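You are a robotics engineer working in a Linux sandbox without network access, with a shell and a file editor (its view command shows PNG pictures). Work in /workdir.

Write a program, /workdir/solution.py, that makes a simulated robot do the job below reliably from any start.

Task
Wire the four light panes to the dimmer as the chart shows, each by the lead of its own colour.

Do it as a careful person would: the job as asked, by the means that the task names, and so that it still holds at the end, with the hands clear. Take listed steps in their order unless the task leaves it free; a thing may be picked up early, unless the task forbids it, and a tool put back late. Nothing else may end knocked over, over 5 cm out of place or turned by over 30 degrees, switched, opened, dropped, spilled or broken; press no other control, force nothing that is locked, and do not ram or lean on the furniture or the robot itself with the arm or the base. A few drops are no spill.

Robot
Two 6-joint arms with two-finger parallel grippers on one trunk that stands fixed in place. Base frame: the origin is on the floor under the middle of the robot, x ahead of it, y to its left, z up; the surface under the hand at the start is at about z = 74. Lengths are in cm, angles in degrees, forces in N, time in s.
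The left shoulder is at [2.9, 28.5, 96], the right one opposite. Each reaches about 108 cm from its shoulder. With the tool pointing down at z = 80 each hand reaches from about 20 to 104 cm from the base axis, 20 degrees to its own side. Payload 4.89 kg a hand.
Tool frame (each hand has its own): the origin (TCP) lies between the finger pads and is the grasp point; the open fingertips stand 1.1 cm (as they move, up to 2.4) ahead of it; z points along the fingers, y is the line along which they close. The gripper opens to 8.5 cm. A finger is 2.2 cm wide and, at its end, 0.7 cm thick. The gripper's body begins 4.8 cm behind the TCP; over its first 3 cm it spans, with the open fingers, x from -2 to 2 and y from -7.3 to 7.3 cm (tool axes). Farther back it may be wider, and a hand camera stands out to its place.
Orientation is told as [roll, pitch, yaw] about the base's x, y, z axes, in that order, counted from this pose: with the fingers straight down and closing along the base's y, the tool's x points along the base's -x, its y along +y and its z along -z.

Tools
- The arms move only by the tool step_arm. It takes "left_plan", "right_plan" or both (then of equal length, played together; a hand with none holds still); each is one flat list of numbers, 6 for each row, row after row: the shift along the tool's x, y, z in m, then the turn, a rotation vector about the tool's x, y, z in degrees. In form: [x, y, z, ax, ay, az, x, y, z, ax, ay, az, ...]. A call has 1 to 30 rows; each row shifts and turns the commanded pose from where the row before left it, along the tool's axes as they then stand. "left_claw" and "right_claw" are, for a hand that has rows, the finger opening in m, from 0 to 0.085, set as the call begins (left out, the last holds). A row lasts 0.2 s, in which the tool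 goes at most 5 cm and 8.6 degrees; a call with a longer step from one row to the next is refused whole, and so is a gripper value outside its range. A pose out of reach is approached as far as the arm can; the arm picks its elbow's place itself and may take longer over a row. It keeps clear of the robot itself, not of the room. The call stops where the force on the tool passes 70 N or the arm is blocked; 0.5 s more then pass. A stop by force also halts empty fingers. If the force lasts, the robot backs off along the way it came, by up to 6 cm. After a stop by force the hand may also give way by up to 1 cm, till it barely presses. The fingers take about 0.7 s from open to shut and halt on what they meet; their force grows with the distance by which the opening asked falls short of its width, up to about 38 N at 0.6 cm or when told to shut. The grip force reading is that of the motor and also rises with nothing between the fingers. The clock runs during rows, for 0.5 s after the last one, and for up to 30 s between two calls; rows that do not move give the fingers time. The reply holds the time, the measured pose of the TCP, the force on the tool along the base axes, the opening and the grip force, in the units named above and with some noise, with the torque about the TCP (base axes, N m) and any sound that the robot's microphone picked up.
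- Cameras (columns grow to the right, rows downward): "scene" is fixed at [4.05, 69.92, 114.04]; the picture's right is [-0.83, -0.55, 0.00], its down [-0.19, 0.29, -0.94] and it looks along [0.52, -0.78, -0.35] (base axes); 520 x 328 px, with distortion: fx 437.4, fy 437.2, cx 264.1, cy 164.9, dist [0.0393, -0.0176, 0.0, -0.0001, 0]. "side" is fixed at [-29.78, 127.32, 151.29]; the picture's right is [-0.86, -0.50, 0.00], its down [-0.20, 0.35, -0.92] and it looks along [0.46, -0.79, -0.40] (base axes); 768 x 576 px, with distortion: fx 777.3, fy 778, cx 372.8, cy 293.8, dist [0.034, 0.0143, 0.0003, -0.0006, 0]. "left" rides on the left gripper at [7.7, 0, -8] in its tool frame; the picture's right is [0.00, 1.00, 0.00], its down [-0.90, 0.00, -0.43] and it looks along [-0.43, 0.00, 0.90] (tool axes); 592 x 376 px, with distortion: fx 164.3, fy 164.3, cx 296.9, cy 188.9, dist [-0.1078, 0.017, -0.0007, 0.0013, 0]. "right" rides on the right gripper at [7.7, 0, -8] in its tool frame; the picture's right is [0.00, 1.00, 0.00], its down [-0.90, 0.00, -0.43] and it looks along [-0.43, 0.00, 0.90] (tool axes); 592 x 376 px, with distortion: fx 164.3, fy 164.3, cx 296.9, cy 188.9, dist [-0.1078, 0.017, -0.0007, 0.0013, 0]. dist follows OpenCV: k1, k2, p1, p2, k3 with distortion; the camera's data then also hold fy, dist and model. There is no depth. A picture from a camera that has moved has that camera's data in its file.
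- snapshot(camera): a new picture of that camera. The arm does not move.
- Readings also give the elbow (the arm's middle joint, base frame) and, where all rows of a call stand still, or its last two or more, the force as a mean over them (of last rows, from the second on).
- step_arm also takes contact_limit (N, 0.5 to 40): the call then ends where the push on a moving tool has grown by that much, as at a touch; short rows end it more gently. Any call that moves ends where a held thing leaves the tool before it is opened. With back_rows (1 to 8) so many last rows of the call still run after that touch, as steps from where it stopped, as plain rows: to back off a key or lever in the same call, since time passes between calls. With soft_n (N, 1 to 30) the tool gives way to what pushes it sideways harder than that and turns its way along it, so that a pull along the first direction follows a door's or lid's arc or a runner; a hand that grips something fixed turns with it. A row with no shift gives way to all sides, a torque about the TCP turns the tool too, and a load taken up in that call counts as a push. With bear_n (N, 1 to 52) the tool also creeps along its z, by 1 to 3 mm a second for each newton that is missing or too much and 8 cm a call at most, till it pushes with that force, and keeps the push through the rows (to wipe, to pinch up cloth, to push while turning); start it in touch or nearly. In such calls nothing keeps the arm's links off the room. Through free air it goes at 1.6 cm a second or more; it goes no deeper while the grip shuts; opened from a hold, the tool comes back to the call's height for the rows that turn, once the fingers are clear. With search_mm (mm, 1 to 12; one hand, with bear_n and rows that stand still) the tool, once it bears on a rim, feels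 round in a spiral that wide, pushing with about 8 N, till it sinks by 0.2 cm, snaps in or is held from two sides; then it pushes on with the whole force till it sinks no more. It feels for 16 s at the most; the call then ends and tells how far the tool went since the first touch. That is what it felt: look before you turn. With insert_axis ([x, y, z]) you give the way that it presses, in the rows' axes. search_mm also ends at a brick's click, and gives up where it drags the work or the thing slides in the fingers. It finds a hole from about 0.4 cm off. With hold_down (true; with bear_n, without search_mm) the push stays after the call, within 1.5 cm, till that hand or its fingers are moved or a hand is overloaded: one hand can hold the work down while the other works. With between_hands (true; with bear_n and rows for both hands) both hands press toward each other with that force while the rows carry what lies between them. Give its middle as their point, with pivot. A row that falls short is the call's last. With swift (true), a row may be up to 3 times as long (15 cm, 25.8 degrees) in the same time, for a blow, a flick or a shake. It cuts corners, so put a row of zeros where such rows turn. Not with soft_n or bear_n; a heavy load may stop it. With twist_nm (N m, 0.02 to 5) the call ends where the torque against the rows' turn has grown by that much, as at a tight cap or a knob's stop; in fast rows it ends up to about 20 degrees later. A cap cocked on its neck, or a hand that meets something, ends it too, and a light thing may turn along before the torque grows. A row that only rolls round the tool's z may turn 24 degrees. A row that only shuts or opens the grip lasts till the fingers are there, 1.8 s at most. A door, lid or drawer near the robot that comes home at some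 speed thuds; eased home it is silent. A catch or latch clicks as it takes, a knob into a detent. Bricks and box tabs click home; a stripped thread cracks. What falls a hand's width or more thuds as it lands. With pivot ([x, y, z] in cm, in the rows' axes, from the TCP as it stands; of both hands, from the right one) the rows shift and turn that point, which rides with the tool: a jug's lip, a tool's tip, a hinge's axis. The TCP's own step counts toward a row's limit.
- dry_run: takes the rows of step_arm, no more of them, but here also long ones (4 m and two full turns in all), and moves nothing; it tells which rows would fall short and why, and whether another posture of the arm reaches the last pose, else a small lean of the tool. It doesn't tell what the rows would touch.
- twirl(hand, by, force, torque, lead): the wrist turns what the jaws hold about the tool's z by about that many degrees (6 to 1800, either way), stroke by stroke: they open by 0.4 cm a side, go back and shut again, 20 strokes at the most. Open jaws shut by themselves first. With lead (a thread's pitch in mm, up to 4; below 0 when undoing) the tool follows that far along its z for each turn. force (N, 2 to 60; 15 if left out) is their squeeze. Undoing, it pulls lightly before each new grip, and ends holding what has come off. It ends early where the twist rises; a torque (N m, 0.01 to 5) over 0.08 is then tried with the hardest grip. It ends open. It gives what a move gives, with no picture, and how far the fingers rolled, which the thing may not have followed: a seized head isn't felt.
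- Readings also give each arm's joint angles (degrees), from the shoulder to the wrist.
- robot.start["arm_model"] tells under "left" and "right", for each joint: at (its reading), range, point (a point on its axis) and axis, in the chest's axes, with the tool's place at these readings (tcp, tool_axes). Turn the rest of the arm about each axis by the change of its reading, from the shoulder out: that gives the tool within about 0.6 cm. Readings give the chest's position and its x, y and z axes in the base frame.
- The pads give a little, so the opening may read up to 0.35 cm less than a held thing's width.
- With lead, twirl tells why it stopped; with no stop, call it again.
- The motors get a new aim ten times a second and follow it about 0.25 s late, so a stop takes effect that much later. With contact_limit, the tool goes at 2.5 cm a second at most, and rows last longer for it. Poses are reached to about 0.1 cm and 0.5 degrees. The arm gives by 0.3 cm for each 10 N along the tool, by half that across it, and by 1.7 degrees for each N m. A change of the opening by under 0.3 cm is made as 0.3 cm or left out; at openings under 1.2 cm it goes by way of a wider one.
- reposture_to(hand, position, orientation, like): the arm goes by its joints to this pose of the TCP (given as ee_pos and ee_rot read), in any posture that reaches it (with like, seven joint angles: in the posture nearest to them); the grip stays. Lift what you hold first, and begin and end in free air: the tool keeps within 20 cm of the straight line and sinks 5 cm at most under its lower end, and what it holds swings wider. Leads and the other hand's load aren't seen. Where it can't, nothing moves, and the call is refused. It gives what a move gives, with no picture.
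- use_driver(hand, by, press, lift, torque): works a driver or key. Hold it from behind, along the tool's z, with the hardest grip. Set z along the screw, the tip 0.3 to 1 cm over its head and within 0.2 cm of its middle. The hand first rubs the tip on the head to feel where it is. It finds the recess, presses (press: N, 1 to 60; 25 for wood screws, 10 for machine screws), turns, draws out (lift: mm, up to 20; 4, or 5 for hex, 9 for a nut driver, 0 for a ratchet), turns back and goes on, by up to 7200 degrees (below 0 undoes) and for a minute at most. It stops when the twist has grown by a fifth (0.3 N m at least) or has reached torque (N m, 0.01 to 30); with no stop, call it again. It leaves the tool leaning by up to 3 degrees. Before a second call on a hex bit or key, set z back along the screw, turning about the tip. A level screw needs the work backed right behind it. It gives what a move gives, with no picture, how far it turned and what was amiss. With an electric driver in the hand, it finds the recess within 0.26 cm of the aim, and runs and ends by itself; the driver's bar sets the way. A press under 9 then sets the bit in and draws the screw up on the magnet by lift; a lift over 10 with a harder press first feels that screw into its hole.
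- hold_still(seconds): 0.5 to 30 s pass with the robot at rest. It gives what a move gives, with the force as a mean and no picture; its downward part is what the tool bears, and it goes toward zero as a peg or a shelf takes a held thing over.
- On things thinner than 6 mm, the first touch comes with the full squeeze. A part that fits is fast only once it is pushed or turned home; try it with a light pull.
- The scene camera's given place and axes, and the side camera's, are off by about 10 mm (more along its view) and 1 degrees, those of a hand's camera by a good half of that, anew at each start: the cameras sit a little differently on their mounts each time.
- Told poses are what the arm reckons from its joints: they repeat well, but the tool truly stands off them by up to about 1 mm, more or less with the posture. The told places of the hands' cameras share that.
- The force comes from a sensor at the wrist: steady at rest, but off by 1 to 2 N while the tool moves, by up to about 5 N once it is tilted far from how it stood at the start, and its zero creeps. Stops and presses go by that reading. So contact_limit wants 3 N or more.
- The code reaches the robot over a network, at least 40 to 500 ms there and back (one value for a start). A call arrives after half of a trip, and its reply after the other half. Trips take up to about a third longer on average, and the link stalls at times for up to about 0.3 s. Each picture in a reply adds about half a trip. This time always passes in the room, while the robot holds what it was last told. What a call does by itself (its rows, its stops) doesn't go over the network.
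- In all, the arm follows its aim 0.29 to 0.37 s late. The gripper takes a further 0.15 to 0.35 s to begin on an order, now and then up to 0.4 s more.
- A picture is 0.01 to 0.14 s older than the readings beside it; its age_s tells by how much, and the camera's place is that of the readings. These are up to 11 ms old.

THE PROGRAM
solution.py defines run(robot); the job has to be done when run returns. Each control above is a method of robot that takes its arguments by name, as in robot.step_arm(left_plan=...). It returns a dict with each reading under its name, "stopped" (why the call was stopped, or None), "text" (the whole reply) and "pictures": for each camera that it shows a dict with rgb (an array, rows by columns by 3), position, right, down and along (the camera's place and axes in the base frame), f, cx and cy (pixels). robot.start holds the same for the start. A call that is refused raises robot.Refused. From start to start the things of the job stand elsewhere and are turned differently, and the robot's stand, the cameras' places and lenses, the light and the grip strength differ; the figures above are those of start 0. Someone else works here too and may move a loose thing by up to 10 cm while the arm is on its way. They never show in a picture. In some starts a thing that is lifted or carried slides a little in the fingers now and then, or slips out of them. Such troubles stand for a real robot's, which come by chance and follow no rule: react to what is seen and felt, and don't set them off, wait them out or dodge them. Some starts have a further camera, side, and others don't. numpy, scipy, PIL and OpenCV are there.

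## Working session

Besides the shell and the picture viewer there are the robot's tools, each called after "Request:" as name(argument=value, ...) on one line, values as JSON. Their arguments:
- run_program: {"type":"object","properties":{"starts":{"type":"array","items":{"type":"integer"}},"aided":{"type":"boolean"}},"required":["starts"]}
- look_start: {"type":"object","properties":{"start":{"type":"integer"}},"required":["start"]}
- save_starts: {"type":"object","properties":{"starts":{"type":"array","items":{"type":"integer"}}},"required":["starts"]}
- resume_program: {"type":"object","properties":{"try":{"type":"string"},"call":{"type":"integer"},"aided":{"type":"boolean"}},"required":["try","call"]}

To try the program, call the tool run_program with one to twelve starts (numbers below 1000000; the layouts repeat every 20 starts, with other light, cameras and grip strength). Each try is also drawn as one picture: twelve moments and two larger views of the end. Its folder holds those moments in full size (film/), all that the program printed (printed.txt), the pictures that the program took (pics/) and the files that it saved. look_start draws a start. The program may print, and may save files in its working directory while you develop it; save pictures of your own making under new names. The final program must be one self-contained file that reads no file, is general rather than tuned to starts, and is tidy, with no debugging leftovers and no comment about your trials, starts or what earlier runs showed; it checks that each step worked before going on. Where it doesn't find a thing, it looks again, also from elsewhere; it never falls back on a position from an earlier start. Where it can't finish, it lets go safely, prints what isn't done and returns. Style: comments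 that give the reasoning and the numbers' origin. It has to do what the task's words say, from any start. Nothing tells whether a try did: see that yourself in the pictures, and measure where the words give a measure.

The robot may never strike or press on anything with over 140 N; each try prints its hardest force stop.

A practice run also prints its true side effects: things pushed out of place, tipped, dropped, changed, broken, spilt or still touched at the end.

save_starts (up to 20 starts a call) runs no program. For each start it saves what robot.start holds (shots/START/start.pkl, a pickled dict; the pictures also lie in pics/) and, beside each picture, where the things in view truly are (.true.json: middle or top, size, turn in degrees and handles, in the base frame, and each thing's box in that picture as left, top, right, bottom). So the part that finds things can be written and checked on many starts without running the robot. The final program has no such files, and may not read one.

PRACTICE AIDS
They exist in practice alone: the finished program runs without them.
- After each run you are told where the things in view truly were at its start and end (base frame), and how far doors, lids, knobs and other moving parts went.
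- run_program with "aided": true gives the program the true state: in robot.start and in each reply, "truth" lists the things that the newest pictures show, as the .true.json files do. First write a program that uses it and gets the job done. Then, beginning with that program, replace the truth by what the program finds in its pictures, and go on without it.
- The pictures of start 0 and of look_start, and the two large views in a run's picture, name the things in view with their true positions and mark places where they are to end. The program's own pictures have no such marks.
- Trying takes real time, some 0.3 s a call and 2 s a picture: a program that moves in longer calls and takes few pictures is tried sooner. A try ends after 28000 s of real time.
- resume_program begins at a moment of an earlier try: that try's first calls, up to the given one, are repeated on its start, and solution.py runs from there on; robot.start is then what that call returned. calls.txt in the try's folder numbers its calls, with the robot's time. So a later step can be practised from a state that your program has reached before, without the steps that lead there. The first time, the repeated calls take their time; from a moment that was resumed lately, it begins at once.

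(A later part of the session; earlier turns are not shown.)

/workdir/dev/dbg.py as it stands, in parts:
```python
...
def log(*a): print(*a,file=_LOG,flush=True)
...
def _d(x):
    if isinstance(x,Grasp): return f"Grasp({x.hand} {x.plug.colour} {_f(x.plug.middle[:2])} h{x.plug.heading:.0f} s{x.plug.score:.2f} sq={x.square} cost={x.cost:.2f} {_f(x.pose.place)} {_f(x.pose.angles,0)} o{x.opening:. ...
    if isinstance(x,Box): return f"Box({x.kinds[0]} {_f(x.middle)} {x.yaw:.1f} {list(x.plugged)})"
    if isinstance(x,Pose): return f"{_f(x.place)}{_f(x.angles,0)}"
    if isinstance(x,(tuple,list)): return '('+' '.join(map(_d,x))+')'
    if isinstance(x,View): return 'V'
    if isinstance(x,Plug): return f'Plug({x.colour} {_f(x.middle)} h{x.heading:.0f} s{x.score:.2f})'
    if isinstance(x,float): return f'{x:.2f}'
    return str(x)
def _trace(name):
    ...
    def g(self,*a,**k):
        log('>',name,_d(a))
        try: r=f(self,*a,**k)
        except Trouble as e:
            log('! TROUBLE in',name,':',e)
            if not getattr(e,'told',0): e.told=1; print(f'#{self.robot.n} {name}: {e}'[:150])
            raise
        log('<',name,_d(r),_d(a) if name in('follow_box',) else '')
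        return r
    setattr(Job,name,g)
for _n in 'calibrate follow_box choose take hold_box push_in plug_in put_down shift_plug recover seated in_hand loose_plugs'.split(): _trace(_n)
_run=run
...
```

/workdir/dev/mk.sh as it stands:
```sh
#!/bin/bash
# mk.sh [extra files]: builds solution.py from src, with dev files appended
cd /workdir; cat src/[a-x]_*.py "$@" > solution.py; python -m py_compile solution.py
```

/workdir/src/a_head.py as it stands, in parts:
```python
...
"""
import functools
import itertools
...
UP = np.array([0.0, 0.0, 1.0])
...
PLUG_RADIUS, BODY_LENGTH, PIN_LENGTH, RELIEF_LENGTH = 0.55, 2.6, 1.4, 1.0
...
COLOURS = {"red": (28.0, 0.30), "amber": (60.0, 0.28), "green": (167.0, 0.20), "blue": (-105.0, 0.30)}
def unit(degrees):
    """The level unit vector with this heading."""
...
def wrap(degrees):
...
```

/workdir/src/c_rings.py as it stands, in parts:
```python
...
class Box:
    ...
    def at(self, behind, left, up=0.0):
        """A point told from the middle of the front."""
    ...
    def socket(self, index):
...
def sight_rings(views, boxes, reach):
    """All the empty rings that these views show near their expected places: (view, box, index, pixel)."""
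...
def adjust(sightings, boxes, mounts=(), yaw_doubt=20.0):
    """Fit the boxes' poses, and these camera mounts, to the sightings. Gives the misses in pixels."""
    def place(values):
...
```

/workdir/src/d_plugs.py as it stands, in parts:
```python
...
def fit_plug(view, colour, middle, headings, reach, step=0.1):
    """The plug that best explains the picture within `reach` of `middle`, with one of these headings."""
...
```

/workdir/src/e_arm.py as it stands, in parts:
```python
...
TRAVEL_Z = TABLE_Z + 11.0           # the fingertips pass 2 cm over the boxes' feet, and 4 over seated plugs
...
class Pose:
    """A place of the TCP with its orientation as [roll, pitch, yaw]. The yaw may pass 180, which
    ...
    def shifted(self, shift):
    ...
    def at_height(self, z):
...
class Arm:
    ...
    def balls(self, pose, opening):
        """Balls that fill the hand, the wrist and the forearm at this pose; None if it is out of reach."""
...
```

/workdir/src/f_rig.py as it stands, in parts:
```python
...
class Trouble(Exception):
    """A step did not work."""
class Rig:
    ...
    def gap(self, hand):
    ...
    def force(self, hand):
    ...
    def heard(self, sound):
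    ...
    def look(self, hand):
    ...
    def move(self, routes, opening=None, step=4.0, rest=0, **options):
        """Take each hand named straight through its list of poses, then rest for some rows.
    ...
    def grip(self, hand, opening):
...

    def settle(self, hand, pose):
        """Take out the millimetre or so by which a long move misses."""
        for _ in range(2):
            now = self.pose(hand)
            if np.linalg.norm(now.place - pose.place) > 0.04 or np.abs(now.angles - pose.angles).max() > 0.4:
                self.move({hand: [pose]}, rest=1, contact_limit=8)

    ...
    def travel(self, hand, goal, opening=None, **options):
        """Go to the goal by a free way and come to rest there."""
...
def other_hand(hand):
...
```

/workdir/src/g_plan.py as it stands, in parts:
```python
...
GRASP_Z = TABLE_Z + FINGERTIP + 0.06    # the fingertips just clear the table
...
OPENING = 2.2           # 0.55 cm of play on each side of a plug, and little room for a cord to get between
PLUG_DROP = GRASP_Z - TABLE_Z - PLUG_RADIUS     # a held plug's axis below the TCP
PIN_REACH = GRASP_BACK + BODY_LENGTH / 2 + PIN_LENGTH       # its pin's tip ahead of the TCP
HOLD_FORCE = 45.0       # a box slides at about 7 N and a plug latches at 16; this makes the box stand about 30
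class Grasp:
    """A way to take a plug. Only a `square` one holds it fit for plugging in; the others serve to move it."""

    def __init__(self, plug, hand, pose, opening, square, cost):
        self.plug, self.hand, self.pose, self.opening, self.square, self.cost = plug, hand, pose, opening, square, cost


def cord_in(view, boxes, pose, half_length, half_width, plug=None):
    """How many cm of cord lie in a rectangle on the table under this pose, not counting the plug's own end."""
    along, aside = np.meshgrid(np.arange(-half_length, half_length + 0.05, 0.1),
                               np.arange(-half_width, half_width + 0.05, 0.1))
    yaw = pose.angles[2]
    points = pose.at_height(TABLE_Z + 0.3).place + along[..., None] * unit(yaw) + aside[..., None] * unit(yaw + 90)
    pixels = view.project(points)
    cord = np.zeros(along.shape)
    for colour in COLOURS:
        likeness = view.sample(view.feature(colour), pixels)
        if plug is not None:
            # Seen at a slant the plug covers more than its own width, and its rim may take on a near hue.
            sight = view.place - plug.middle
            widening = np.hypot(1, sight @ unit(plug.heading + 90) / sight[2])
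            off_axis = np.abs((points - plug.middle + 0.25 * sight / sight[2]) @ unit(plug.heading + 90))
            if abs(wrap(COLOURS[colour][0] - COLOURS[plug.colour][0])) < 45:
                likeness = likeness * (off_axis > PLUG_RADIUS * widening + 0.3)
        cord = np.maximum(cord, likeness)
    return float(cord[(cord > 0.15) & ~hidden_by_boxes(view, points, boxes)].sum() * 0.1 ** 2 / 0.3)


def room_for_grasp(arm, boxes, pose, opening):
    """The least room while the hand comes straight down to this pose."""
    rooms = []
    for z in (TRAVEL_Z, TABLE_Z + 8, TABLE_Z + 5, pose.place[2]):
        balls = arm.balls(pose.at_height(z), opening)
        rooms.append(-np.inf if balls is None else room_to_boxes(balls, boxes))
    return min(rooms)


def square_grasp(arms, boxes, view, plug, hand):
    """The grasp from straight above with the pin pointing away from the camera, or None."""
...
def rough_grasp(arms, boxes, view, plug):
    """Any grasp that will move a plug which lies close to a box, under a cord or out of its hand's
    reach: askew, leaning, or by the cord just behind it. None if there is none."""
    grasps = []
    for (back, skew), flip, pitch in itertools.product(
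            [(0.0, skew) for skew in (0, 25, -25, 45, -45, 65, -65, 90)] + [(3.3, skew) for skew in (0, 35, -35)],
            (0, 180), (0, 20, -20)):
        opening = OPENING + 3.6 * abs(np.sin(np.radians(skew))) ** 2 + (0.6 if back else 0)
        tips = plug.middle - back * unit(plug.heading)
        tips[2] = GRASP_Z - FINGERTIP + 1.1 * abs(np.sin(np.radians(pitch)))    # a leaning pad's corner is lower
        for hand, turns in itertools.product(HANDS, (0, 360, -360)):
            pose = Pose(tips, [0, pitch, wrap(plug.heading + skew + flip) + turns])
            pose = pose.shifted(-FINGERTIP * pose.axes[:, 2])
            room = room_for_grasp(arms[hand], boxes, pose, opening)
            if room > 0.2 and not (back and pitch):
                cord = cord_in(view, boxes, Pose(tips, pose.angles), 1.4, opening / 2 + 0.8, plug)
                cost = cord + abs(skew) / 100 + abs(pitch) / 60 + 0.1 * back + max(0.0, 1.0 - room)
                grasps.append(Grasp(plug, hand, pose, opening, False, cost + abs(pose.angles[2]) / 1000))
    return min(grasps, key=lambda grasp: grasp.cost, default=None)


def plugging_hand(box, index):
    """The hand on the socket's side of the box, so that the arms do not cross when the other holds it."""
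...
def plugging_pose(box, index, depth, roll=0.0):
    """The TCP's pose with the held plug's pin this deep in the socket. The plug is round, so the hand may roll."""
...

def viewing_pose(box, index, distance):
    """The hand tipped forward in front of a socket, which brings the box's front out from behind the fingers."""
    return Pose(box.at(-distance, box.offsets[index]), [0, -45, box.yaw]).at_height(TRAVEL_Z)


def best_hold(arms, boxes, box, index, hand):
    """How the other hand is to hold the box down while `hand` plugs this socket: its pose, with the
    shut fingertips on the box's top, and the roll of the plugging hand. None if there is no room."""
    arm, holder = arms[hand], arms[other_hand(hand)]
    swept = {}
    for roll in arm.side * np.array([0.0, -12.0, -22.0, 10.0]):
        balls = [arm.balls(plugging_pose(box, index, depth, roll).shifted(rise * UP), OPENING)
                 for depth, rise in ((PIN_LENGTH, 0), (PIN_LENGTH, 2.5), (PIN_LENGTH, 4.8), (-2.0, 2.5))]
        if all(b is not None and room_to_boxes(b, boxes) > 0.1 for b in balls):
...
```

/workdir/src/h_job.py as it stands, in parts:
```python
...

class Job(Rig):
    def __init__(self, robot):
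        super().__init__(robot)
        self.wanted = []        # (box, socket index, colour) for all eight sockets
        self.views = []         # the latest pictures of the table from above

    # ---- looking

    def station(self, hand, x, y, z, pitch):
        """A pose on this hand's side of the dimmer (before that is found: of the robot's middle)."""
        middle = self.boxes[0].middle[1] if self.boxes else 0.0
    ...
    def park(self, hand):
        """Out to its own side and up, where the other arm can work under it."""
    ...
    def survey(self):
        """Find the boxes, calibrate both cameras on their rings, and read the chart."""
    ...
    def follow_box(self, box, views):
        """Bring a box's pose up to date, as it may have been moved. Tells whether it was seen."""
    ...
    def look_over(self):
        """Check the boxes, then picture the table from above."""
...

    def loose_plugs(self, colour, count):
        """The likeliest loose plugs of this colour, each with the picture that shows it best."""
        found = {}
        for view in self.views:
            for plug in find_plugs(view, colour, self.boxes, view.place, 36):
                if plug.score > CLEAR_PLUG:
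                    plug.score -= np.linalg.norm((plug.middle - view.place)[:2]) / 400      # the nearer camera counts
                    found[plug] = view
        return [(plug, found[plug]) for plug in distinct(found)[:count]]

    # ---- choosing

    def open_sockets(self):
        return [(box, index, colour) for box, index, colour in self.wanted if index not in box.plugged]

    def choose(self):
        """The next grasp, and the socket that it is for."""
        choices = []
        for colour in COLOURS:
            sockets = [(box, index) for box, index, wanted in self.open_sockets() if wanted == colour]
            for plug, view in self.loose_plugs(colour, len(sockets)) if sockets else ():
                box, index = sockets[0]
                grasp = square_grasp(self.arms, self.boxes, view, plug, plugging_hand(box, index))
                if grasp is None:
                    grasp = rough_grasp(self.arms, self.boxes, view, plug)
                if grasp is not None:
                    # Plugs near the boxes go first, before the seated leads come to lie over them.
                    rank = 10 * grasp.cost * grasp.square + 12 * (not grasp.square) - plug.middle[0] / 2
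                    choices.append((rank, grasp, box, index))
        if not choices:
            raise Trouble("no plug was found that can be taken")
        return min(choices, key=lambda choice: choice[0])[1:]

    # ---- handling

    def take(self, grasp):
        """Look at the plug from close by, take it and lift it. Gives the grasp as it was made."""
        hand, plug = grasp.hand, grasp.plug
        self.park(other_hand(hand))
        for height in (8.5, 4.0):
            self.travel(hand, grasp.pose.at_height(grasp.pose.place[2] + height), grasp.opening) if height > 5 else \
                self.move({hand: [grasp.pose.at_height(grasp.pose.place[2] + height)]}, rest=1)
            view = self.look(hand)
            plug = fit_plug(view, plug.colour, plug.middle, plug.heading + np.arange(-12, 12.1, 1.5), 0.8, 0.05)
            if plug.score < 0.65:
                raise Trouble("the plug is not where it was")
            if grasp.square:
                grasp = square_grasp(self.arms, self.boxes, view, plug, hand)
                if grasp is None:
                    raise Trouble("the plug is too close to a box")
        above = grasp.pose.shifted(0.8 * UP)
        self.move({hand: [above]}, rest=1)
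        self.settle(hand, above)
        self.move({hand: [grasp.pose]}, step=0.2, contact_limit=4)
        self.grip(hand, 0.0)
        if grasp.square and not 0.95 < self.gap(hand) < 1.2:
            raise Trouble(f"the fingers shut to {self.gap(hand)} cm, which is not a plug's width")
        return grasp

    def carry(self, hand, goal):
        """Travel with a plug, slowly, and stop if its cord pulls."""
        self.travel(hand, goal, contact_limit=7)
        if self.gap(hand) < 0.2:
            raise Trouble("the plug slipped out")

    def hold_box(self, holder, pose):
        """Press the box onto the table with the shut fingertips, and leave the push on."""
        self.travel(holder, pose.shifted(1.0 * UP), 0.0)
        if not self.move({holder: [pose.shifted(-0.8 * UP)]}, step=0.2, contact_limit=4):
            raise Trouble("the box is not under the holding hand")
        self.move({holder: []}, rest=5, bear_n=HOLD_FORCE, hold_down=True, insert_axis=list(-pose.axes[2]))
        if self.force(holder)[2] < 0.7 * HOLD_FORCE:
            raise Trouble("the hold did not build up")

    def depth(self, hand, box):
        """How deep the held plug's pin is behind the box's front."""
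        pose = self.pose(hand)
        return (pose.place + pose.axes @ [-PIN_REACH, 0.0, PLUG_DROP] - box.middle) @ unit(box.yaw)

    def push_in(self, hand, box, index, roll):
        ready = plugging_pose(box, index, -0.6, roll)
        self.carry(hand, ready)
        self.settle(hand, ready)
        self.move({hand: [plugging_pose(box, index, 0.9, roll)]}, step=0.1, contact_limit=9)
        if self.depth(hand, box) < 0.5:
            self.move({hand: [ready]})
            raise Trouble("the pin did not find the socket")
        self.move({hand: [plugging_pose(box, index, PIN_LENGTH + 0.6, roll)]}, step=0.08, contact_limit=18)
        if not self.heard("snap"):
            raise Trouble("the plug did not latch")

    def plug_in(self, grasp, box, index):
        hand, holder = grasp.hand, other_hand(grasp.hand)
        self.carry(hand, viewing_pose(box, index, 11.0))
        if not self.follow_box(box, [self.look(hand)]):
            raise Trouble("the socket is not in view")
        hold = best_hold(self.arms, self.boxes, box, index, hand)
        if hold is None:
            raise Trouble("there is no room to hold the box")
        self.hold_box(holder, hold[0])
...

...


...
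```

View /workdir/dev/t.png

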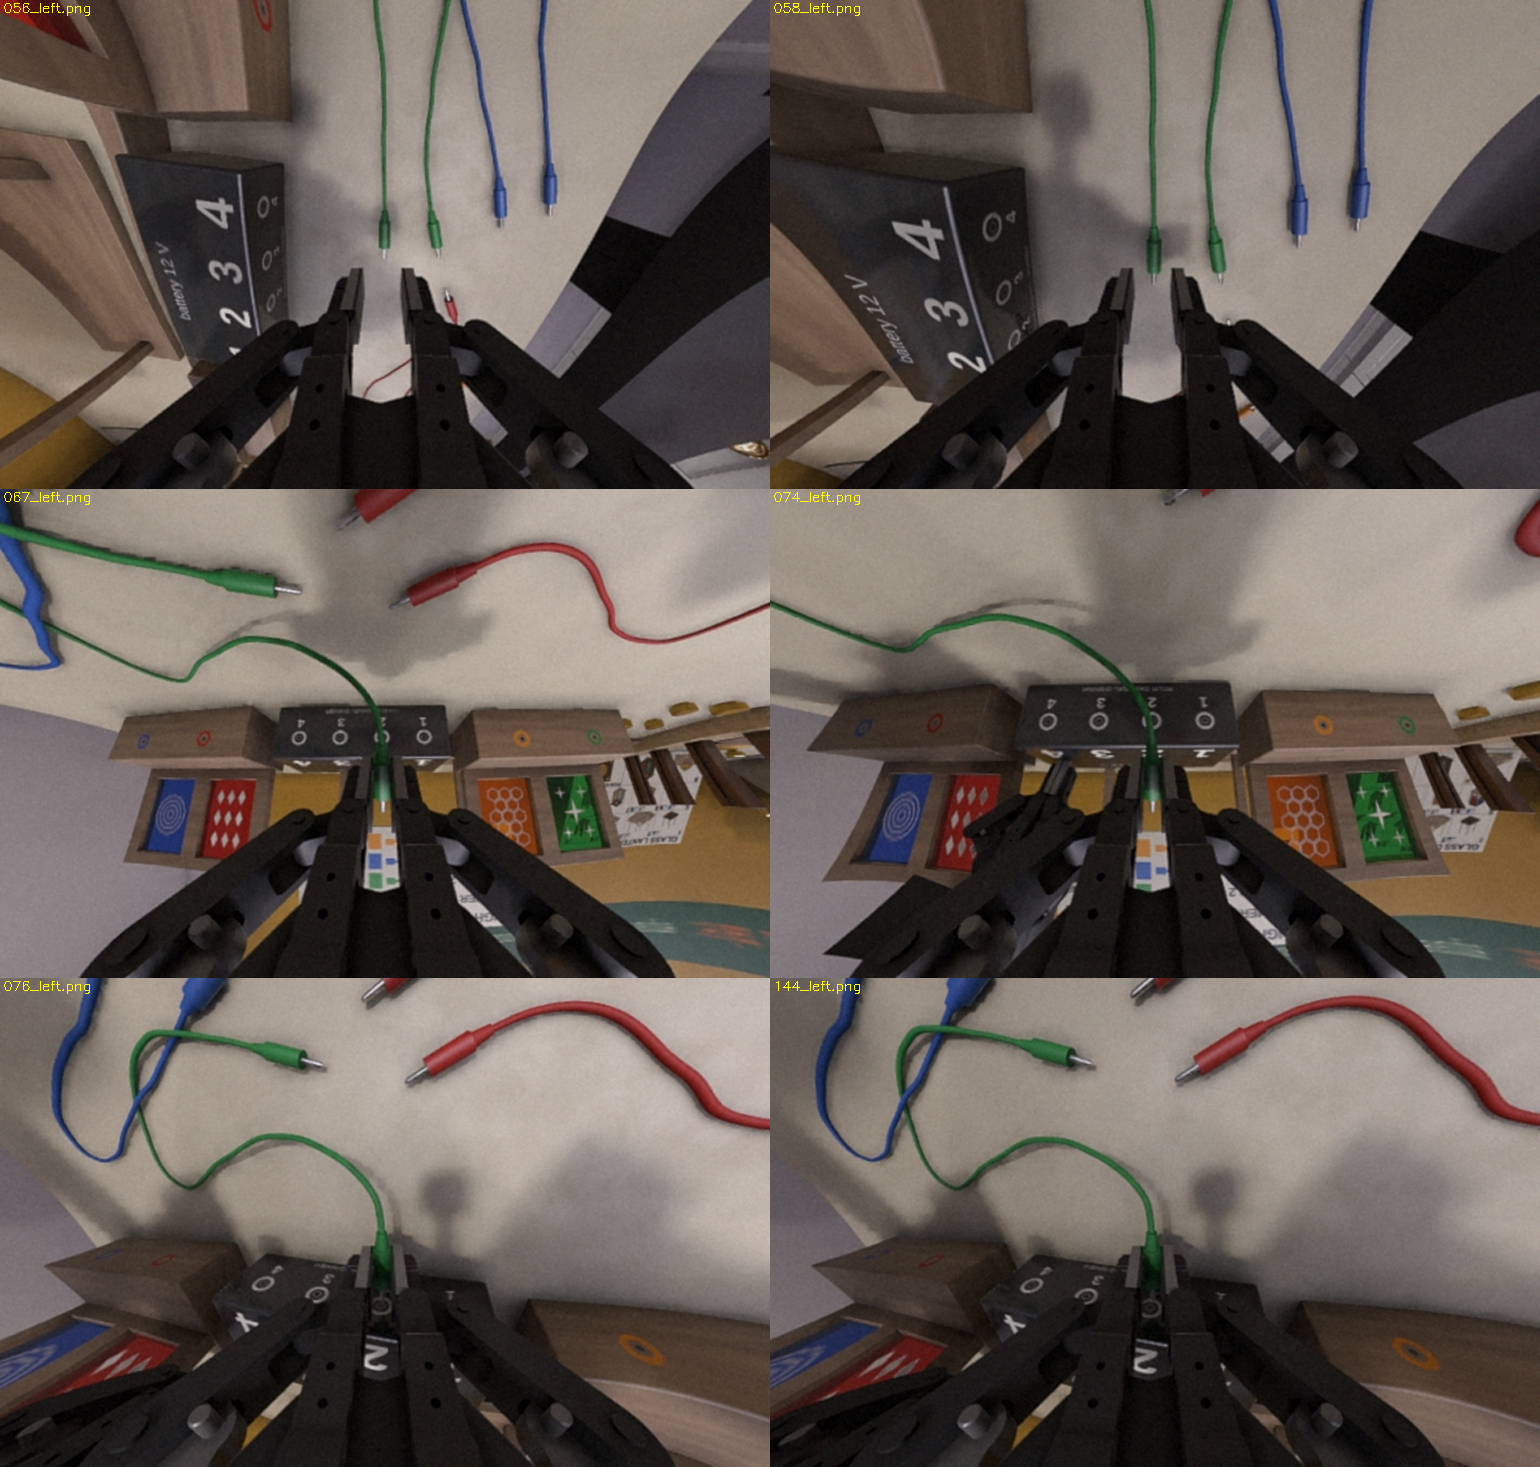

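```bash
cd /workdir; python - <<'E'
s=open('src/f_rig.py').read()
old=s[s.index('    def settle'):s.index('    def room')]
new='''    def settle(self, hand, pose):
        """A long move may miss by two millimetres, a short one by half a millimetre."""
        if np.linalg.norm(self.pose(hand).place - pose.place) > 0.1:
            self.move({hand: [pose]}, rest=1, contact_limit=8)

'''
s=s.replace(old,new); open('src/f_rig.py','w').write(s)

s=open('src/g_plan.py').read()
old=s[s.index('def viewing_pose'):s.index('def best_hold')]
new='''def viewing_pose(box, index, distance, aside):
    """The hand tipped forward in front of a socket, which brings the box's front out from behind the
    fingers. It stands a little aside, or the held plug's cord would hide the ring."""
    return Pose(box.at(-distance, box.offsets[index] + aside), [0, -45, box.yaw]).at_height(TRAVEL_Z)


'''
s=s.replace(old,new)
s=s.replace('''    def __init__(self, plug, hand, pose, opening, square, cost):
        self.plug, self.hand, self.pose, self.opening, self.square, self.cost = plug, hand, pose, opening, square, cost''',
'''    def __init__(self, plug, hand, pose, opening, square, cord):
        self.plug, self.hand, self.pose, self.opening, self.square = plug, hand, pose, opening, square
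        self.cord = cord        # how many cm of cord lie where the fingers come down''')
s=s.replace('''                cost = cord + abs(skew) / 100 + abs(pitch) / 60 + 0.1 * back + max(0.0, 1.0 - room)
                grasps.append(Grasp(plug, hand, pose, opening, False, cost + abs(pose.angles[2]) / 1000))
    return min(grasps, key=lambda grasp: grasp.cost, default=None)''','''                awkward = abs(skew) / 100 + abs(pitch) / 60 + 0.1 * back + abs(pose.angles[2]) / 1000
                grasps.append((cord + awkward + max(0.0, 1.0 - room), Grasp(plug, hand, pose, opening, False, cord)))
    return min(grasps, key=lambda entry: entry[0])[1] if grasps else None''')
open('src/g_plan.py','w').write(s)

s=open('src/h_job.py').read()
s=s[:s.index('    # ---- choosing')]+'''    # ---- choosing

    def open_sockets(self, colour=None):
        return [(box, index) for box, index, wanted in self.wanted if index not in box.plugged and colour in (None, wanted)]

    def choose(self):
        """The next grasp, or None if no plug is seen that can be taken."""
        choices = []
        for colour in COLOURS:
            sockets = self.open_sockets(colour)
            for plug, view in self.loose_plugs(colour, len(sockets)) if sockets else ():
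                # Plugs near the boxes go first, before seated leads come to lie over them. Those among cords
                # wait, as wiring the other leads may clear them; so does a lead that has given trouble.
                rank = 4 * self.setbacks[colour] - plug.middle[0] / 2
                square = square_grasp(self.arms, self.boxes, view, plug, plugging_hand(*sockets[0]))
                if square is not None:
                    choices.append((rank + 10 * square.cord, square))
                if square is None or square.cord > FEW_CORDS:
                    rough = rough_grasp(self.arms, self.boxes, view, plug)
                    if rough is not None:
                        choices.append((rank + 10 * rough.cord + (2 if square is None else 10), rough))
        return min(choices, key=lambda choice: choice[0])[1] if choices else None

    def free_spot(self, grasp):
        """The pose in which to lay the held plug down: near where it lay, on bare table well clear of
        the boxes, and turned so that its own hand can take it squarely."""
        colour = grasp.plug.colour
        taker = plugging_hand(*self.open_sockets(colour)[0])
        choices = []
        for dx, dy, turn in itertools.product(np.arange(-15, 16, 3.0), np.arange(-15, 16, 3.0), (0, 45, -45, 90, -90)):
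            shift = np.array([dx, dy, 0.0])
            plug = Pose([*(grasp.plug.middle + shift)[:2], GRASP_Z], [0, 0, wrap(grasp.plug.heading + turn)])
            arm_of_turn = Rotation.from_euler("z", turn, degrees=True).apply(grasp.pose.place - grasp.plug.middle)
            pose = Pose(grasp.plug.middle + shift + arm_of_turn, grasp.pose.angles + [0, 0, turn])
            clear = min((box.middle - plug.place) @ unit(box.yaw) for box in self.boxes
                        if box.is_dimmer or abs((plug.place - box.middle) @ unit(box.yaw + 90)) < box.width / 2 + 7)
            if clear > 9 and plug.place[0] > 29 and abs(plug.place[1] - self.boxes[0].middle[1]) < 28:
                choices.append((np.hypot(dx, dy) / 6 + abs(turn) / 60, pose, plug))
        best = (np.inf, None)
        for cost, pose, plug in sorted(choices, key=lambda choice: choice[0]):
            if cost < best[0] and room_for_grasp(self.arms[grasp.hand], self.boxes, pose, grasp.opening) > 0.5 \\
                    and self.arms[taker].balls(plug, OPENING) is not None:
                view = min(self.views, key=lambda view: np.linalg.norm(view.place - plug.place))
                others = [other for other in COLOURS if other != colour]
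                best = min(best, (cost + cord_in(view, self.boxes, plug, 4.0, 3.0, colours=others), pose),
                           key=lambda entry: entry[0])
        return best[1] or grasp.pose

    # ---- handling

    def take(self, grasp):
        """Look at the plug again on the way down, as it may have been moved, and shut the fingers on it."""
        hand = grasp.hand
        self.park(other_hand(hand))
        self.travel(hand, grasp.pose.shifted(8.5 * UP), grasp.opening)
        grasp = self.aim(grasp)
        if grasp.square:
            self.move({hand: [grasp.pose.shifted(4 * UP)]}, rest=1, contact_limit=6)
            grasp = self.aim(grasp)
        above = grasp.pose.shifted(0.8 * UP)
        if self.move({hand: [above]}, rest=1, contact_limit=6):
            raise Trouble("something is in the way of the fingers")
        self.settle(hand, above)
        self.move({hand: [grasp.pose]}, step=0.2, contact_limit=4)
        self.held = grasp
        self.grip(hand, 0.0)
        if grasp.square and not 0.95 < self.gap(hand) < 1.2:
            raise Trouble(f"the fingers shut to {self.gap(hand)} cm, which is not a plug's width")

    def aim(self, grasp):
        """The grasp again, from a new picture of its plug."""
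        view, old = self.look(grasp.hand), grasp.plug
        plug = fit_plug(view, old.colour, old.middle, old.heading + np.arange(-12, 12.1, 1.5), 0.8, 0.05)
        if plug.score < 0.65:
            raise Trouble("the plug is not where it was")
        if not grasp.square:
            return Grasp(plug, grasp.hand, grasp.pose.shifted(plug.middle - old.middle), grasp.opening, False, grasp.cord)
        again = square_grasp(self.arms, self.boxes, view, plug, grasp.hand)
        if again is None or abs(again.pose.angles[2] - grasp.pose.angles[2]) > 45:
            raise Trouble("the plug cannot be taken squarely after all")
        return again

    def carry(self, hand, goal):
        """Travel with a plug, and stop if its cord pulls: 10 N would draw the other end out of its socket."""
        self.travel(hand, goal, contact_limit=7)
        if self.gap(hand) < 0.1:
            raise Trouble("the plug slipped out")

    def put_down(self):
        """Lay the held plug on the table and lift the hand away."""
        grasp, hand = self.held, self.held.hand
        try:
            if self.gap(hand) > 0.1:
                spot = self.free_spot(grasp)
                self.carry(hand, spot.shifted(1.2 * UP))
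                self.move({hand: [spot.shifted(0.1 * UP)]}, step=0.2, contact_limit=4)
        finally:
            self.held = None
            self.grip(hand, grasp.opening)
            self.move({hand: [self.pose(hand).shifted(4 * UP)]})

    def hold_box(self, holder, pose):
        """Press the box onto the table with the shut fingertips, and leave the push on."""
        self.travel(holder, pose.at_height(max(pose.place[2] + 3, TRAVEL_Z)), 0.0)
        self.holder = holder
        if self.move({holder: [pose.shifted(0.8 * UP)]}, contact_limit=5) \\
                or not self.move({holder: [pose.shifted(-0.6 * UP)]}, step=0.2, contact_limit=4):
            raise Trouble("the box's top is not where it was expected")
        self.move({holder: []}, rest=5, bear_n=HOLD_FORCE, hold_down=True, insert_axis=(-pose.axes[2]).tolist())
        if self.force(holder)[2] < 0.7 * HOLD_FORCE:
            raise Trouble("the hold did not build up")

    def release_box(self):
        holder, self.holder = self.holder, None
        self.move({holder: [self.pose(holder).shifted(4 * UP)]}, step=1.5)

    def depth(self, hand, box):
        """How deep the held plug's pin is behind the box's front."""
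        pose = self.pose(hand)
        return (pose.place + pose.axes @ [-PIN_REACH, 0.0, PLUG_DROP] - box.middle) @ unit(box.yaw)

    def push_in(self, hand, box, index, roll):
        """Find the hole with the pin and push the plug home."""
        self.carry(hand, plugging_pose(box, index, -0.8, roll))
        for left, up in PROBES:
            offset = left * unit(box.yaw + 90) + up * UP
            ready = plugging_pose(box, index, -0.5, roll).shifted(offset)
            self.move({hand: [ready]}, step=0.5, contact_limit=12)
            self.settle(hand, ready)
            # A pin slides in with up to 6 N; on the box's front the push rises at once.
            self.move({hand: [ready.shifted(1.5 * unit(box.yaw))]}, step=0.12, contact_limit=11)
            if self.depth(hand, box) > 0.55:
                break
            self.move({hand: [ready]}, step=0.5)
        else:
            raise Trouble("the pin did not find the socket")
        # The hole has centred the pin, so the push goes straight on from there.
        goal = self.pose(hand).shifted((PIN_LENGTH + 0.7 - self.depth(hand, box)) * unit(box.yaw))
        self.move({hand: [goal]}, step=0.08, contact_limit=17)
        if not self.heard("snap"):
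            self.move({hand: [goal.shifted(-3.0 * unit(box.yaw))]}, step=0.4)
            raise Trouble("the plug did not latch")

    def plug_in(self, box, index):
        """Bring the held plug to its socket, have the other hand hold the box, and plug it in."""
        hand, colour = self.held.hand, self.held.plug.colour
        side = self.arms[hand].side
        # From 11 cm the hand is still clear of a box that has been moved 10 cm towards it.
        for aside in (3.5, -3.5, 7.0):
            self.carry(hand, viewing_pose(box, index, 11.0, aside * side))
            if self.follow_box(box, [self.look(hand)]):
                break
        else:
            raise Trouble("the socket is not in view")
        hold = best_hold(self.arms, self.boxes, box, index, hand)
        if hold is None:
            raise Trouble("there is no room to hold the box")
        self.hold_box(other_hand(hand), hold[0])
        # Only now does the box stand as it will for the push.
        for aside in (2.5, -2.5):
            self.carry(hand, viewing_pose(box, index, 6.5, aside * side))
            sightings = sight_rings([self.look(hand)], [box], 1.2)
            if sightings:
                adjust(sightings, [box], yaw_doubt=1.5)
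                break
        self.push_in(hand, box, index, hold[1])
        box.plugged[index], self.held = colour, None
        self.grip(hand, OPENING)
        self.move({hand: [self.pose(hand).shifted(-2.5 * self.pose(hand).axes[:, 2])]}, step=1.0)
        self.release_box()
        self.move({hand: [self.pose(hand).shifted(2.3 * UP - 3 * unit(box.yaw))]})

    def let_go(self):
        """Free the box and lay down the plug, whichever is in hand."""
        if self.holder:
            self.release_box()
        if self.held:
            self.park(other_hand(self.held.hand))
            self.put_down()

    def wire(self):
        for _ in range(30):
            colour = None
            try:
                self.let_go()
                self.look_over()
                if not self.open_sockets():
                    return
                grasp = self.choose()
                if grasp is None:
                    raise Trouble("no plug was found that can be taken")
                colour = grasp.plug.colour
                self.take(grasp)
                if grasp.square:
                    self.plug_in(*self.open_sockets(colour)[0])
                else:
                    self.put_down()
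            except Trouble:
                self.setbacks[colour] += 1
                if sum(self.setbacks.values()) > 8:
                    raise


def run(robot):
    job = Job(robot)
    try:
        job.survey()
        job.wire()
    except Trouble as trouble:
        print("Not done:", trouble)
    print("open", len(job.open_sockets()))
'''
s=s.replace('''class Job(Rig):
''','''FEW_CORDS = 0.6     # less cord than this (cm) under the fingers is only blur from nearby

# Where the pin is tried (left, up). The hole takes it from 0.2 cm off, so steps of 0.27 leave no gaps;
# up and down come first, as that is how a plug shifts between the pads.
PROBES = [(0, 0), (0, 0.27), (0, -0.27), (0.23, 0.14), (-0.23, -0.14), (-0.23, 0.14), (0.23, -0.14), (0, 0.54), (0, -0.54)]


class Job(Rig):
''')
s=s.replace('''from above

    # ---- looking''','''from above
        self.held = None        # the grasp, while a plug is in a hand
        self.holder = None      # the hand that presses on a box
        self.setbacks = collections.Counter()       # failed steps, by the lead's colour

    # ---- looking''')
open('src/h_job.py','w').write(s)
s=open('src/a_head.py').read()
s=s.replace('import functools','import collections\nimport functools'); open('src/a_head.py','w').write(s)
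s=open('src/g_plan.py').read()
s=s.replace('half_width, plug=None):','half_width, plug=None, colours=COLOURS):').replace('''    for colour in COLOURS:
        likeness''','''    for colour in colours:
        likeness''')
open('src/g_plan.py','w').write(s)
s=open('dev/dbg.py').read()
s=s.replace('cost={x.cost:.2f}','cord={x.cord:.2f}').replace('put_down shift_plug','put_down aim free_spot').replace(' loose_plugs',' loose_plugs carry')
s=s.replace("        log('>',name,_d(a))\n","        if name not in ('follow_box','loose_plugs','aim','choose','free_spot','carry'): log('>',name,_d(a))\n")
s=s.replace("        log('<',name,_d(r),_d(a) if name in('follow_box',) else '')","        if r is not None or name=='choose': log('<',name,_d(r),_d(a[0]) if name in('follow_box',) else '')")
open('dev/dbg.py','w').write(s)
E
dev/mk.sh dev/dbg.py
```

```text
(no output)
```

Request:
run_program(starts=[0], aided=true)

```text
start 0: the program ran to its end; ended at 319 s after 170 calls; force stops 0; side effects: none; picture: runs/010_start0/film.png
truly, at the start (base frame, cm): green lead middle [50.3, -19.3, 74.3]; green plug middle [45.2, -5.6, 74.5], turned -157.0 degrees; green plug middle [50.0, -4.9, 74.5], turned -173.0 degrees; amber lead middle [41.4, 29.2, 74.2]; amber plug middle [34.2, 16.6, 74.5], turned -8.0 degrees; amber plug middle [38.7, 14.9, 74.5], turned -16.0 degrees; red lead middle [43.6, 16.9, 74.2]; red plug middle [41.2, 2.5, 74.5], turned 38.0 degrees; red plug middle [45.4, 4.8, 74.5], turned 40.0 degrees; blue lead middle [44.3, -23.5, 74.3]; blue plug middle [35.6, -11.8, 74.5], turned 27.0 degrees; blue plug middle [40.0, -9.7, 74.5], turned 25.0 degrees; red and blue screen middle [64.3, -23.9, 83.9], turned -85.0 degrees; green and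 amber screen middle [65.6, 23.7, 83.9], turned -90.0 degrees; dimmer middle [64.1, -0.5, 77.3], turned -91.0 degrees; wiring chart middle [84.9, 5.3, 91.3], turned -87.0 degrees
truly, at the end (base frame, cm): green lead middle [47.2, 14.0, 75.7]; green plug middle [60.1, 28.8, 78.2], turned 75.0 degrees; green plug middle [58.9, 2.1, 78.2], turned -90.0 degrees; amber lead middle [41.4, 29.2, 74.2]; amber plug middle [34.2, 16.6, 74.5], turned -8.0 degrees; amber plug middle [38.7, 14.9, 74.6], turned -16.0 degrees; red lead middle [49.1, 17.3, 74.9]; red plug middle [44.1, 5.9, 74.6], turned 37.0 degrees; red plug middle [59.1, 6.7, 78.2], turned 88.0 degrees; blue lead middle [46.5, -8.6, 74.2]; blue plug middle [32.6, -11.2, 74.6], turned 48.0 degrees; blue plug middle [40.7, 10.4, 74.6], turned -144.0 degrees; green and amber screen middle [65.7, 23.7, 83.9], turned -91.0 degrees; dimmer middle [64.4, -0.4, 77.3], turned -93.0 degrees; brass thumb nut middle [60.0, 43.0, 74.7], turned 90.0 degrees; brass thumb nut middle [65.5, 40.0, 74.7], turned 90.0 degrees
#151 take: the fingers shut to 0.0 cm, which is not a plug's width
Not done: the right hand did not arrive: None
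open 5
calls 170 real 260
```

```bash
cd /workdir/runs/010_start0; grep -n 'push_in' log.txt; awk '/> push_in/{c++} c==1' log.txt | head -14 | cut -c1-200; echo ...; awk '/> push_in/{c++} c==3' log.txt | cut -c1-220
```

```text
75:> push_in (left Box(white [59.61,-0.38,78.25] -0.9 []) 1 -12.00)
122:> push_in (left Box(white [59.63,-0.38,78.26] -0.9 [1]) 0 -12.00)
169:> push_in (left Box(green [61.03,23.68,78.26] -0.3 []) 0 0.00)
> push_in (left Box(white [59.61,-0.38,78.25] -0.9 []) 1 -12.00)
  #59 t110/74 L 12r [55.84,2.37,80.14] [-12.0,0.0,-1.1] F[0.3,0.8,-0.2] g1.08 {'contact_limit': 7} 
  #60 t111/75 L 1r [56.18,2.38,80.16] [-11.9,0.0,-0.6] F[0.5,0.6,-0.7] g1.08 {'contact_limit': 12} 
  #61 t114/79 L 13r [57.58,2.28,80.07] [-12.1,0.5,-0.9] F[-4.7,-1.2,0.3] g1.08 {'contact_limit': 11} 
  #62 t118/82 L 16r [58.22,2.30,80.06] [-12.3,0.6,-1.2] F[0.5,-2.0,-3.1] g1.08 {'contact_limit': 17} STOP stopped in row 16 (left hand): the force on the tool changed by as much as was asked; the  hea
  #63 t119/84 L 1r [58.23,2.33,80.13] [-12.0,0.1,-1.2] F[0.7,1.1,-0.2] g2.24 {'left_claw': 0.022000000000000002} 
  #64 t120/84 L 3r [58.28,2.86,82.58] [-12.0,0.1,-1.2] F[0.5,1.2,-0.4] g2.24  
  #65 t122/85 R 3r [63.56,-5.49,84.86] [24.5,-10.9,-6.1] F[-0.4,-0.3,-1.2] g0.0  
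  #66 t123/86 L 1r [55.30,2.94,84.81] [-12.0,0.1,-1.2] F[0.8,0.7,-0.2] g2.24  
  #67 t126/87 L 10r [43.58,13.55,91.05] [-0.4,-39.8,0.4] F[-2.8,-1.5,-0.9] g8.53 {'left_claw': 0.085} 
  #68 t129/88 R 11r [43.68,-14.48,91.03] [0.0,-40.2,0.3] F[-1.1,-1.5,-0.9] g8.53 {'right_claw': 0.085} 
  #69 snap left
  #70 snap right
< follow_box True Box(white [59.63,-0.38,78.26] -0.8 [1])
...
> push_in (left Box(green [61.03,23.68,78.26] -0.3 []) 0 0.00)
  #123 t255/218 L 10r [57.36,28.77,80.22] [-0.1,-0.1,-0.2] F[-0.3,-0.2,0.1] g1.08 {'contact_limit': 7} 
  #124 t256/220 L 1r [57.59,28.83,80.18] [-0.1,-0.1,-0.2] F[-0.2,-0.5,-0.8] g1.08 {'contact_limit': 12} 
  #125 t259/225 L 13r [59.00,28.77,80.09] [0.2,0.4,-0.8] F[-5.1,-0.9,-0.3] g1.08 {'contact_limit': 11} 
  #126 t263/231 L 16r [59.83,28.77,80.10] [0.3,1.0,-0.7] F[-1.3,-1.2,-0.2] g1.08 {'contact_limit': 17} STOP stopped in row 16 (left hand): the force on the tool changed by as much as was asked; the  heard: snap
  #127 t264/232 L 1r [59.82,28.83,80.19] [0.2,0.2,-0.8] F[-0.3,-0.5,0.2] g2.24 {'left_claw': 0.022000000000000002} 
  #128 t266/233 L 3r [59.83,28.81,82.63] [0.2,0.2,-0.7] F[0.5,-0.6,-0.6] g2.24  
  #129 t267/234 R 3r [63.11,17.87,84.37] [26.7,2.2,-32.1] F[0.0,-0.1,-0.8] g0.0  
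  #130 t268/235 L 1r [56.93,28.76,84.97] [0.2,0.3,-0.8] F[0.6,0.0,-0.3] g2.24  
  #131 t272/236 R 16r [43.94,-14.26,90.98] [0.0,-39.6,0.0] F[-1.7,-1.4,-1.0] g8.53 {'right_claw': 0.085} 
  #132 t276/237 L 9r [43.85,13.77,91.06] [-0.2,-39.9,0.1] F[-2.5,-1.4,-1.1] g8.53 {'left_claw': 0.085} 
  #133 snap left
  #134 snap right
< follow_box True Box(white [59.89,-0.24,78.25] -2.4 [1, 0])
< follow_box True Box(red [59.72,-24.27,78.24] 4.5 [])
< follow_box True Box(green [61.08,23.70,78.27] -0.3 [0])
  #135 t279/241 R 7r [47.01,-14.23,98.04] [0.0,-0.2,-0.1] F[-0.9,-0.2,-0.5] g8.53 {'right_claw': 0.085} 
  #136 t282/242 L 8r [47.05,13.77,98.01] [0.1,-0.1,0.1] F[-0.1,-1.0,-0.1] g8.53 {'left_claw': 0.085} 
  #137 snap left
  #138 snap right
< loose_plugs ((Plug(red [44.06,6.14,74.55] h-54 s0.96) V)) 
< loose_plugs ((Plug(amber [38.90,15.26,74.55] h-111 s0.98) V) (Plug(amber [34.38,16.87,74.55] h-110 s0.97) V)) 
< loose_plugs ((Plug(blue [40.82,10.13,74.55] h110 s0.97) V) (Plug(blue [32.82,-11.33,74.55] h138 s0.97) V)) 
< choose Grasp(right amber [34.38,16.87] h-110 s0.97 sq=True cord=0.00 [34.47,17.11,76.47] [0,0,-110] o2.2) 
> take (Grasp(right amber [34.38,16.87] h-110 s0.97 sq=True cord=0.00 [34.47,17.11,76.47] [0,0,-110] o2.2))
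  #139 t287/246 L 10r [35.92,35.65,114.03] [0.1,-0.2,0.1] F[0.3,-0.5,-0.2] g8.53  
  #140 t291/247 R 16r [34.43,17.13,84.98] [0.1,-0.2,-109.4] F[-1.3,0.2,-0.3] g2.24 {'right_claw': 0.022000000000000002} 
  #141 snap right
< aim Grasp(right amber [34.31,16.53] h-110 s0.98 sq=True cord=0.00 [34.40,16.76,76.47] [0,0,-110] o2.2) 
  #142 t292/248 R 30r [34.54,16.93,84.80] [-0.4,0.1,-123.1] F[-0.8,0.5,-0.8] g2.24 {'contact_limit': 6} 
  #143 t293/249 R 17r [34.69,16.90,84.79] [-0.4,0.1,-123.0] F[-0.6,0.3,-0.2] g2.24 {'contact_limit': 6} 
  #144 snap right
< aim Grasp(right amber [34.27,16.54] h-110 s0.98 sq=True cord=0.00 [34.35,16.78,76.47] [0,0,-110] o2.2) 
  #145 t294/250 R 30r [34.73,16.81,84.80] [-0.4,0.1,-123.5] F[-0.7,0.0,-0.4] g2.24 {'contact_limit': 6} 
  #146 t295/250 R 15r [34.79,16.72,84.79] [-0.9,0.3,-123.5] F[-0.6,0.1,-0.2] g2.24 {'contact_limit': 6} 
  #147 t296/251 R 30r [34.77,16.73,84.79] [-0.9,0.3,-123.5] F[-0.9,0.3,-0.4] g2.24 {'contact_limit': 8} 
  #148 t297/251 R 15r [34.93,16.71,84.77] [-0.9,0.3,-123.5] F[-1.1,0.1,-0.5] g2.24 {'contact_limit': 8} 
  #149 t298/252 R 30r [34.98,16.61,84.68] [-1.1,-0.2,-124.0] F[-1.1,0.6,-0.6] g2.24 {'contact_limit': 4} 
  #150 t298/252 R 14r [35.05,16.52,84.69] [-1.5,0.0,-124.0] F[-0.8,0.3,-0.2] g2.24 {'contact_limit': 4} 
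  #151 t300/252 R 1r [35.05,16.53,84.69] [-1.5,0.0,-124.0] F[-0.9,-0.1,-0.7] g0.0 {'right_claw': 0.0} 
! TROUBLE in take : the fingers shut to 0.0 cm, which is not a plug's width
  #152 t301/253 L 3r [35.98,35.81,114.04] [-0.2,0.3,0.1] F[-0.5,-0.3,-0.1] g8.53  
> put_down ()
  #153 t303/253 R 1r [35.05,16.53,84.69] [-1.5,0.0,-124.0] F[-0.8,0.3,-0.7] g2.19 {'right_claw': 0.022000000000000002} 
  #154 t304/254 R 1r [35.11,16.56,88.76] [-1.5,0.1,-124.0] F[-0.8,0.3,-0.8] g2.19  
  #155 t305/254 R 30r [35.19,16.37,88.76] [-1.5,0.0,-124.4] F[-1.1,0.4,-0.2] g8.48 {'right_claw': 0.085} 
  #156 t306/255 R 7r [35.20,16.37,88.75] [-2.2,-0.3,-124.4] F[-0.5,0.4,-0.3] g8.48 {'right_claw': 0.085} 
  #157 t307/255 R 30r [35.34,16.20,88.75] [-2.2,-0.3,-124.9] F[-0.8,0.2,-0.1] g8.48 {'right_claw': 0.085} 
  #158 t308/256 R 7r [35.36,16.20,88.75] [-2.8,-0.5,-124.9] F[-0.8,0.6,0.0] g8.48 {'right_claw': 0.085} 
  #159 t309/256 R 30r [35.52,16.00,88.85] [-3.3,-0.4,-125.4] F[-0.9,0.2,-0.5] g8.48 {'right_claw': 0.085} 
  #160 t310/256 R 7r [35.55,16.01,88.84] [-4.0,-0.6,-125.4] F[-0.9,0.9,-0.3] g8.48 {'right_claw': 0.085} 
  #161 t311/257 R 30r [35.63,15.82,88.86] [-4.0,-0.6,-125.9] F[-0.9,0.6,-0.4] g8.48 {'right_claw': 0.085} 
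  #162 t312/257 R 7r [35.65,15.82,88.85] [-4.6,-0.9,-125.9] F[-1.0,0.2,-0.5] g8.48 {'right_claw': 0.085} 
  #163 t313/258 R 30r [35.76,15.63,88.84] [-5.3,-1.2,-126.4] F[-0.9,0.1,0.0] g8.48 {'right_claw': 0.085} 
  #164 t314/258 R 7r [35.75,15.63,88.94] [-5.7,-1.1,-126.9] F[-0.6,0.4,-0.7] g8.48 {'right_claw': 0.085} 
  #165 t315/258 R 30r [35.89,15.41,88.95] [-5.9,-1.5,-126.9] F[-0.6,0.6,-0.4] g8.48 {'right_claw': 0.085} 
  #166 t315/259 R 7r [35.92,15.39,88.95] [-6.4,-1.4,-127.4] F[-1.0,0.2,0.2] g8.48 {'right_claw': 0.085} 
  #167 t316/259 R 30r [36.06,15.26,88.94] [-6.5,-1.8,-127.4] F[-0.9,0.4,-0.5] g8.48 {'right_claw': 0.085} 
  #168 t317/259 R 7r [36.08,15.27,88.98] [-7.2,-2.1,-127.9] F[-1.6,0.5,0.0] g8.48 {'right_claw': 0.085} 
  #169 t318/260 R 30r [36.22,15.07,88.97] [-7.2,-2.1,-127.9] F[-0.7,1.0,0.3] g8.48 {'right_claw': 0.085} 
  #170 t319/260 R 7r [36.22,15.08,89.09] [-7.8,-2.5,-128.3] F[-1.1,0.1,-0.6] g8.48 {'right_claw': 0.085} 
```

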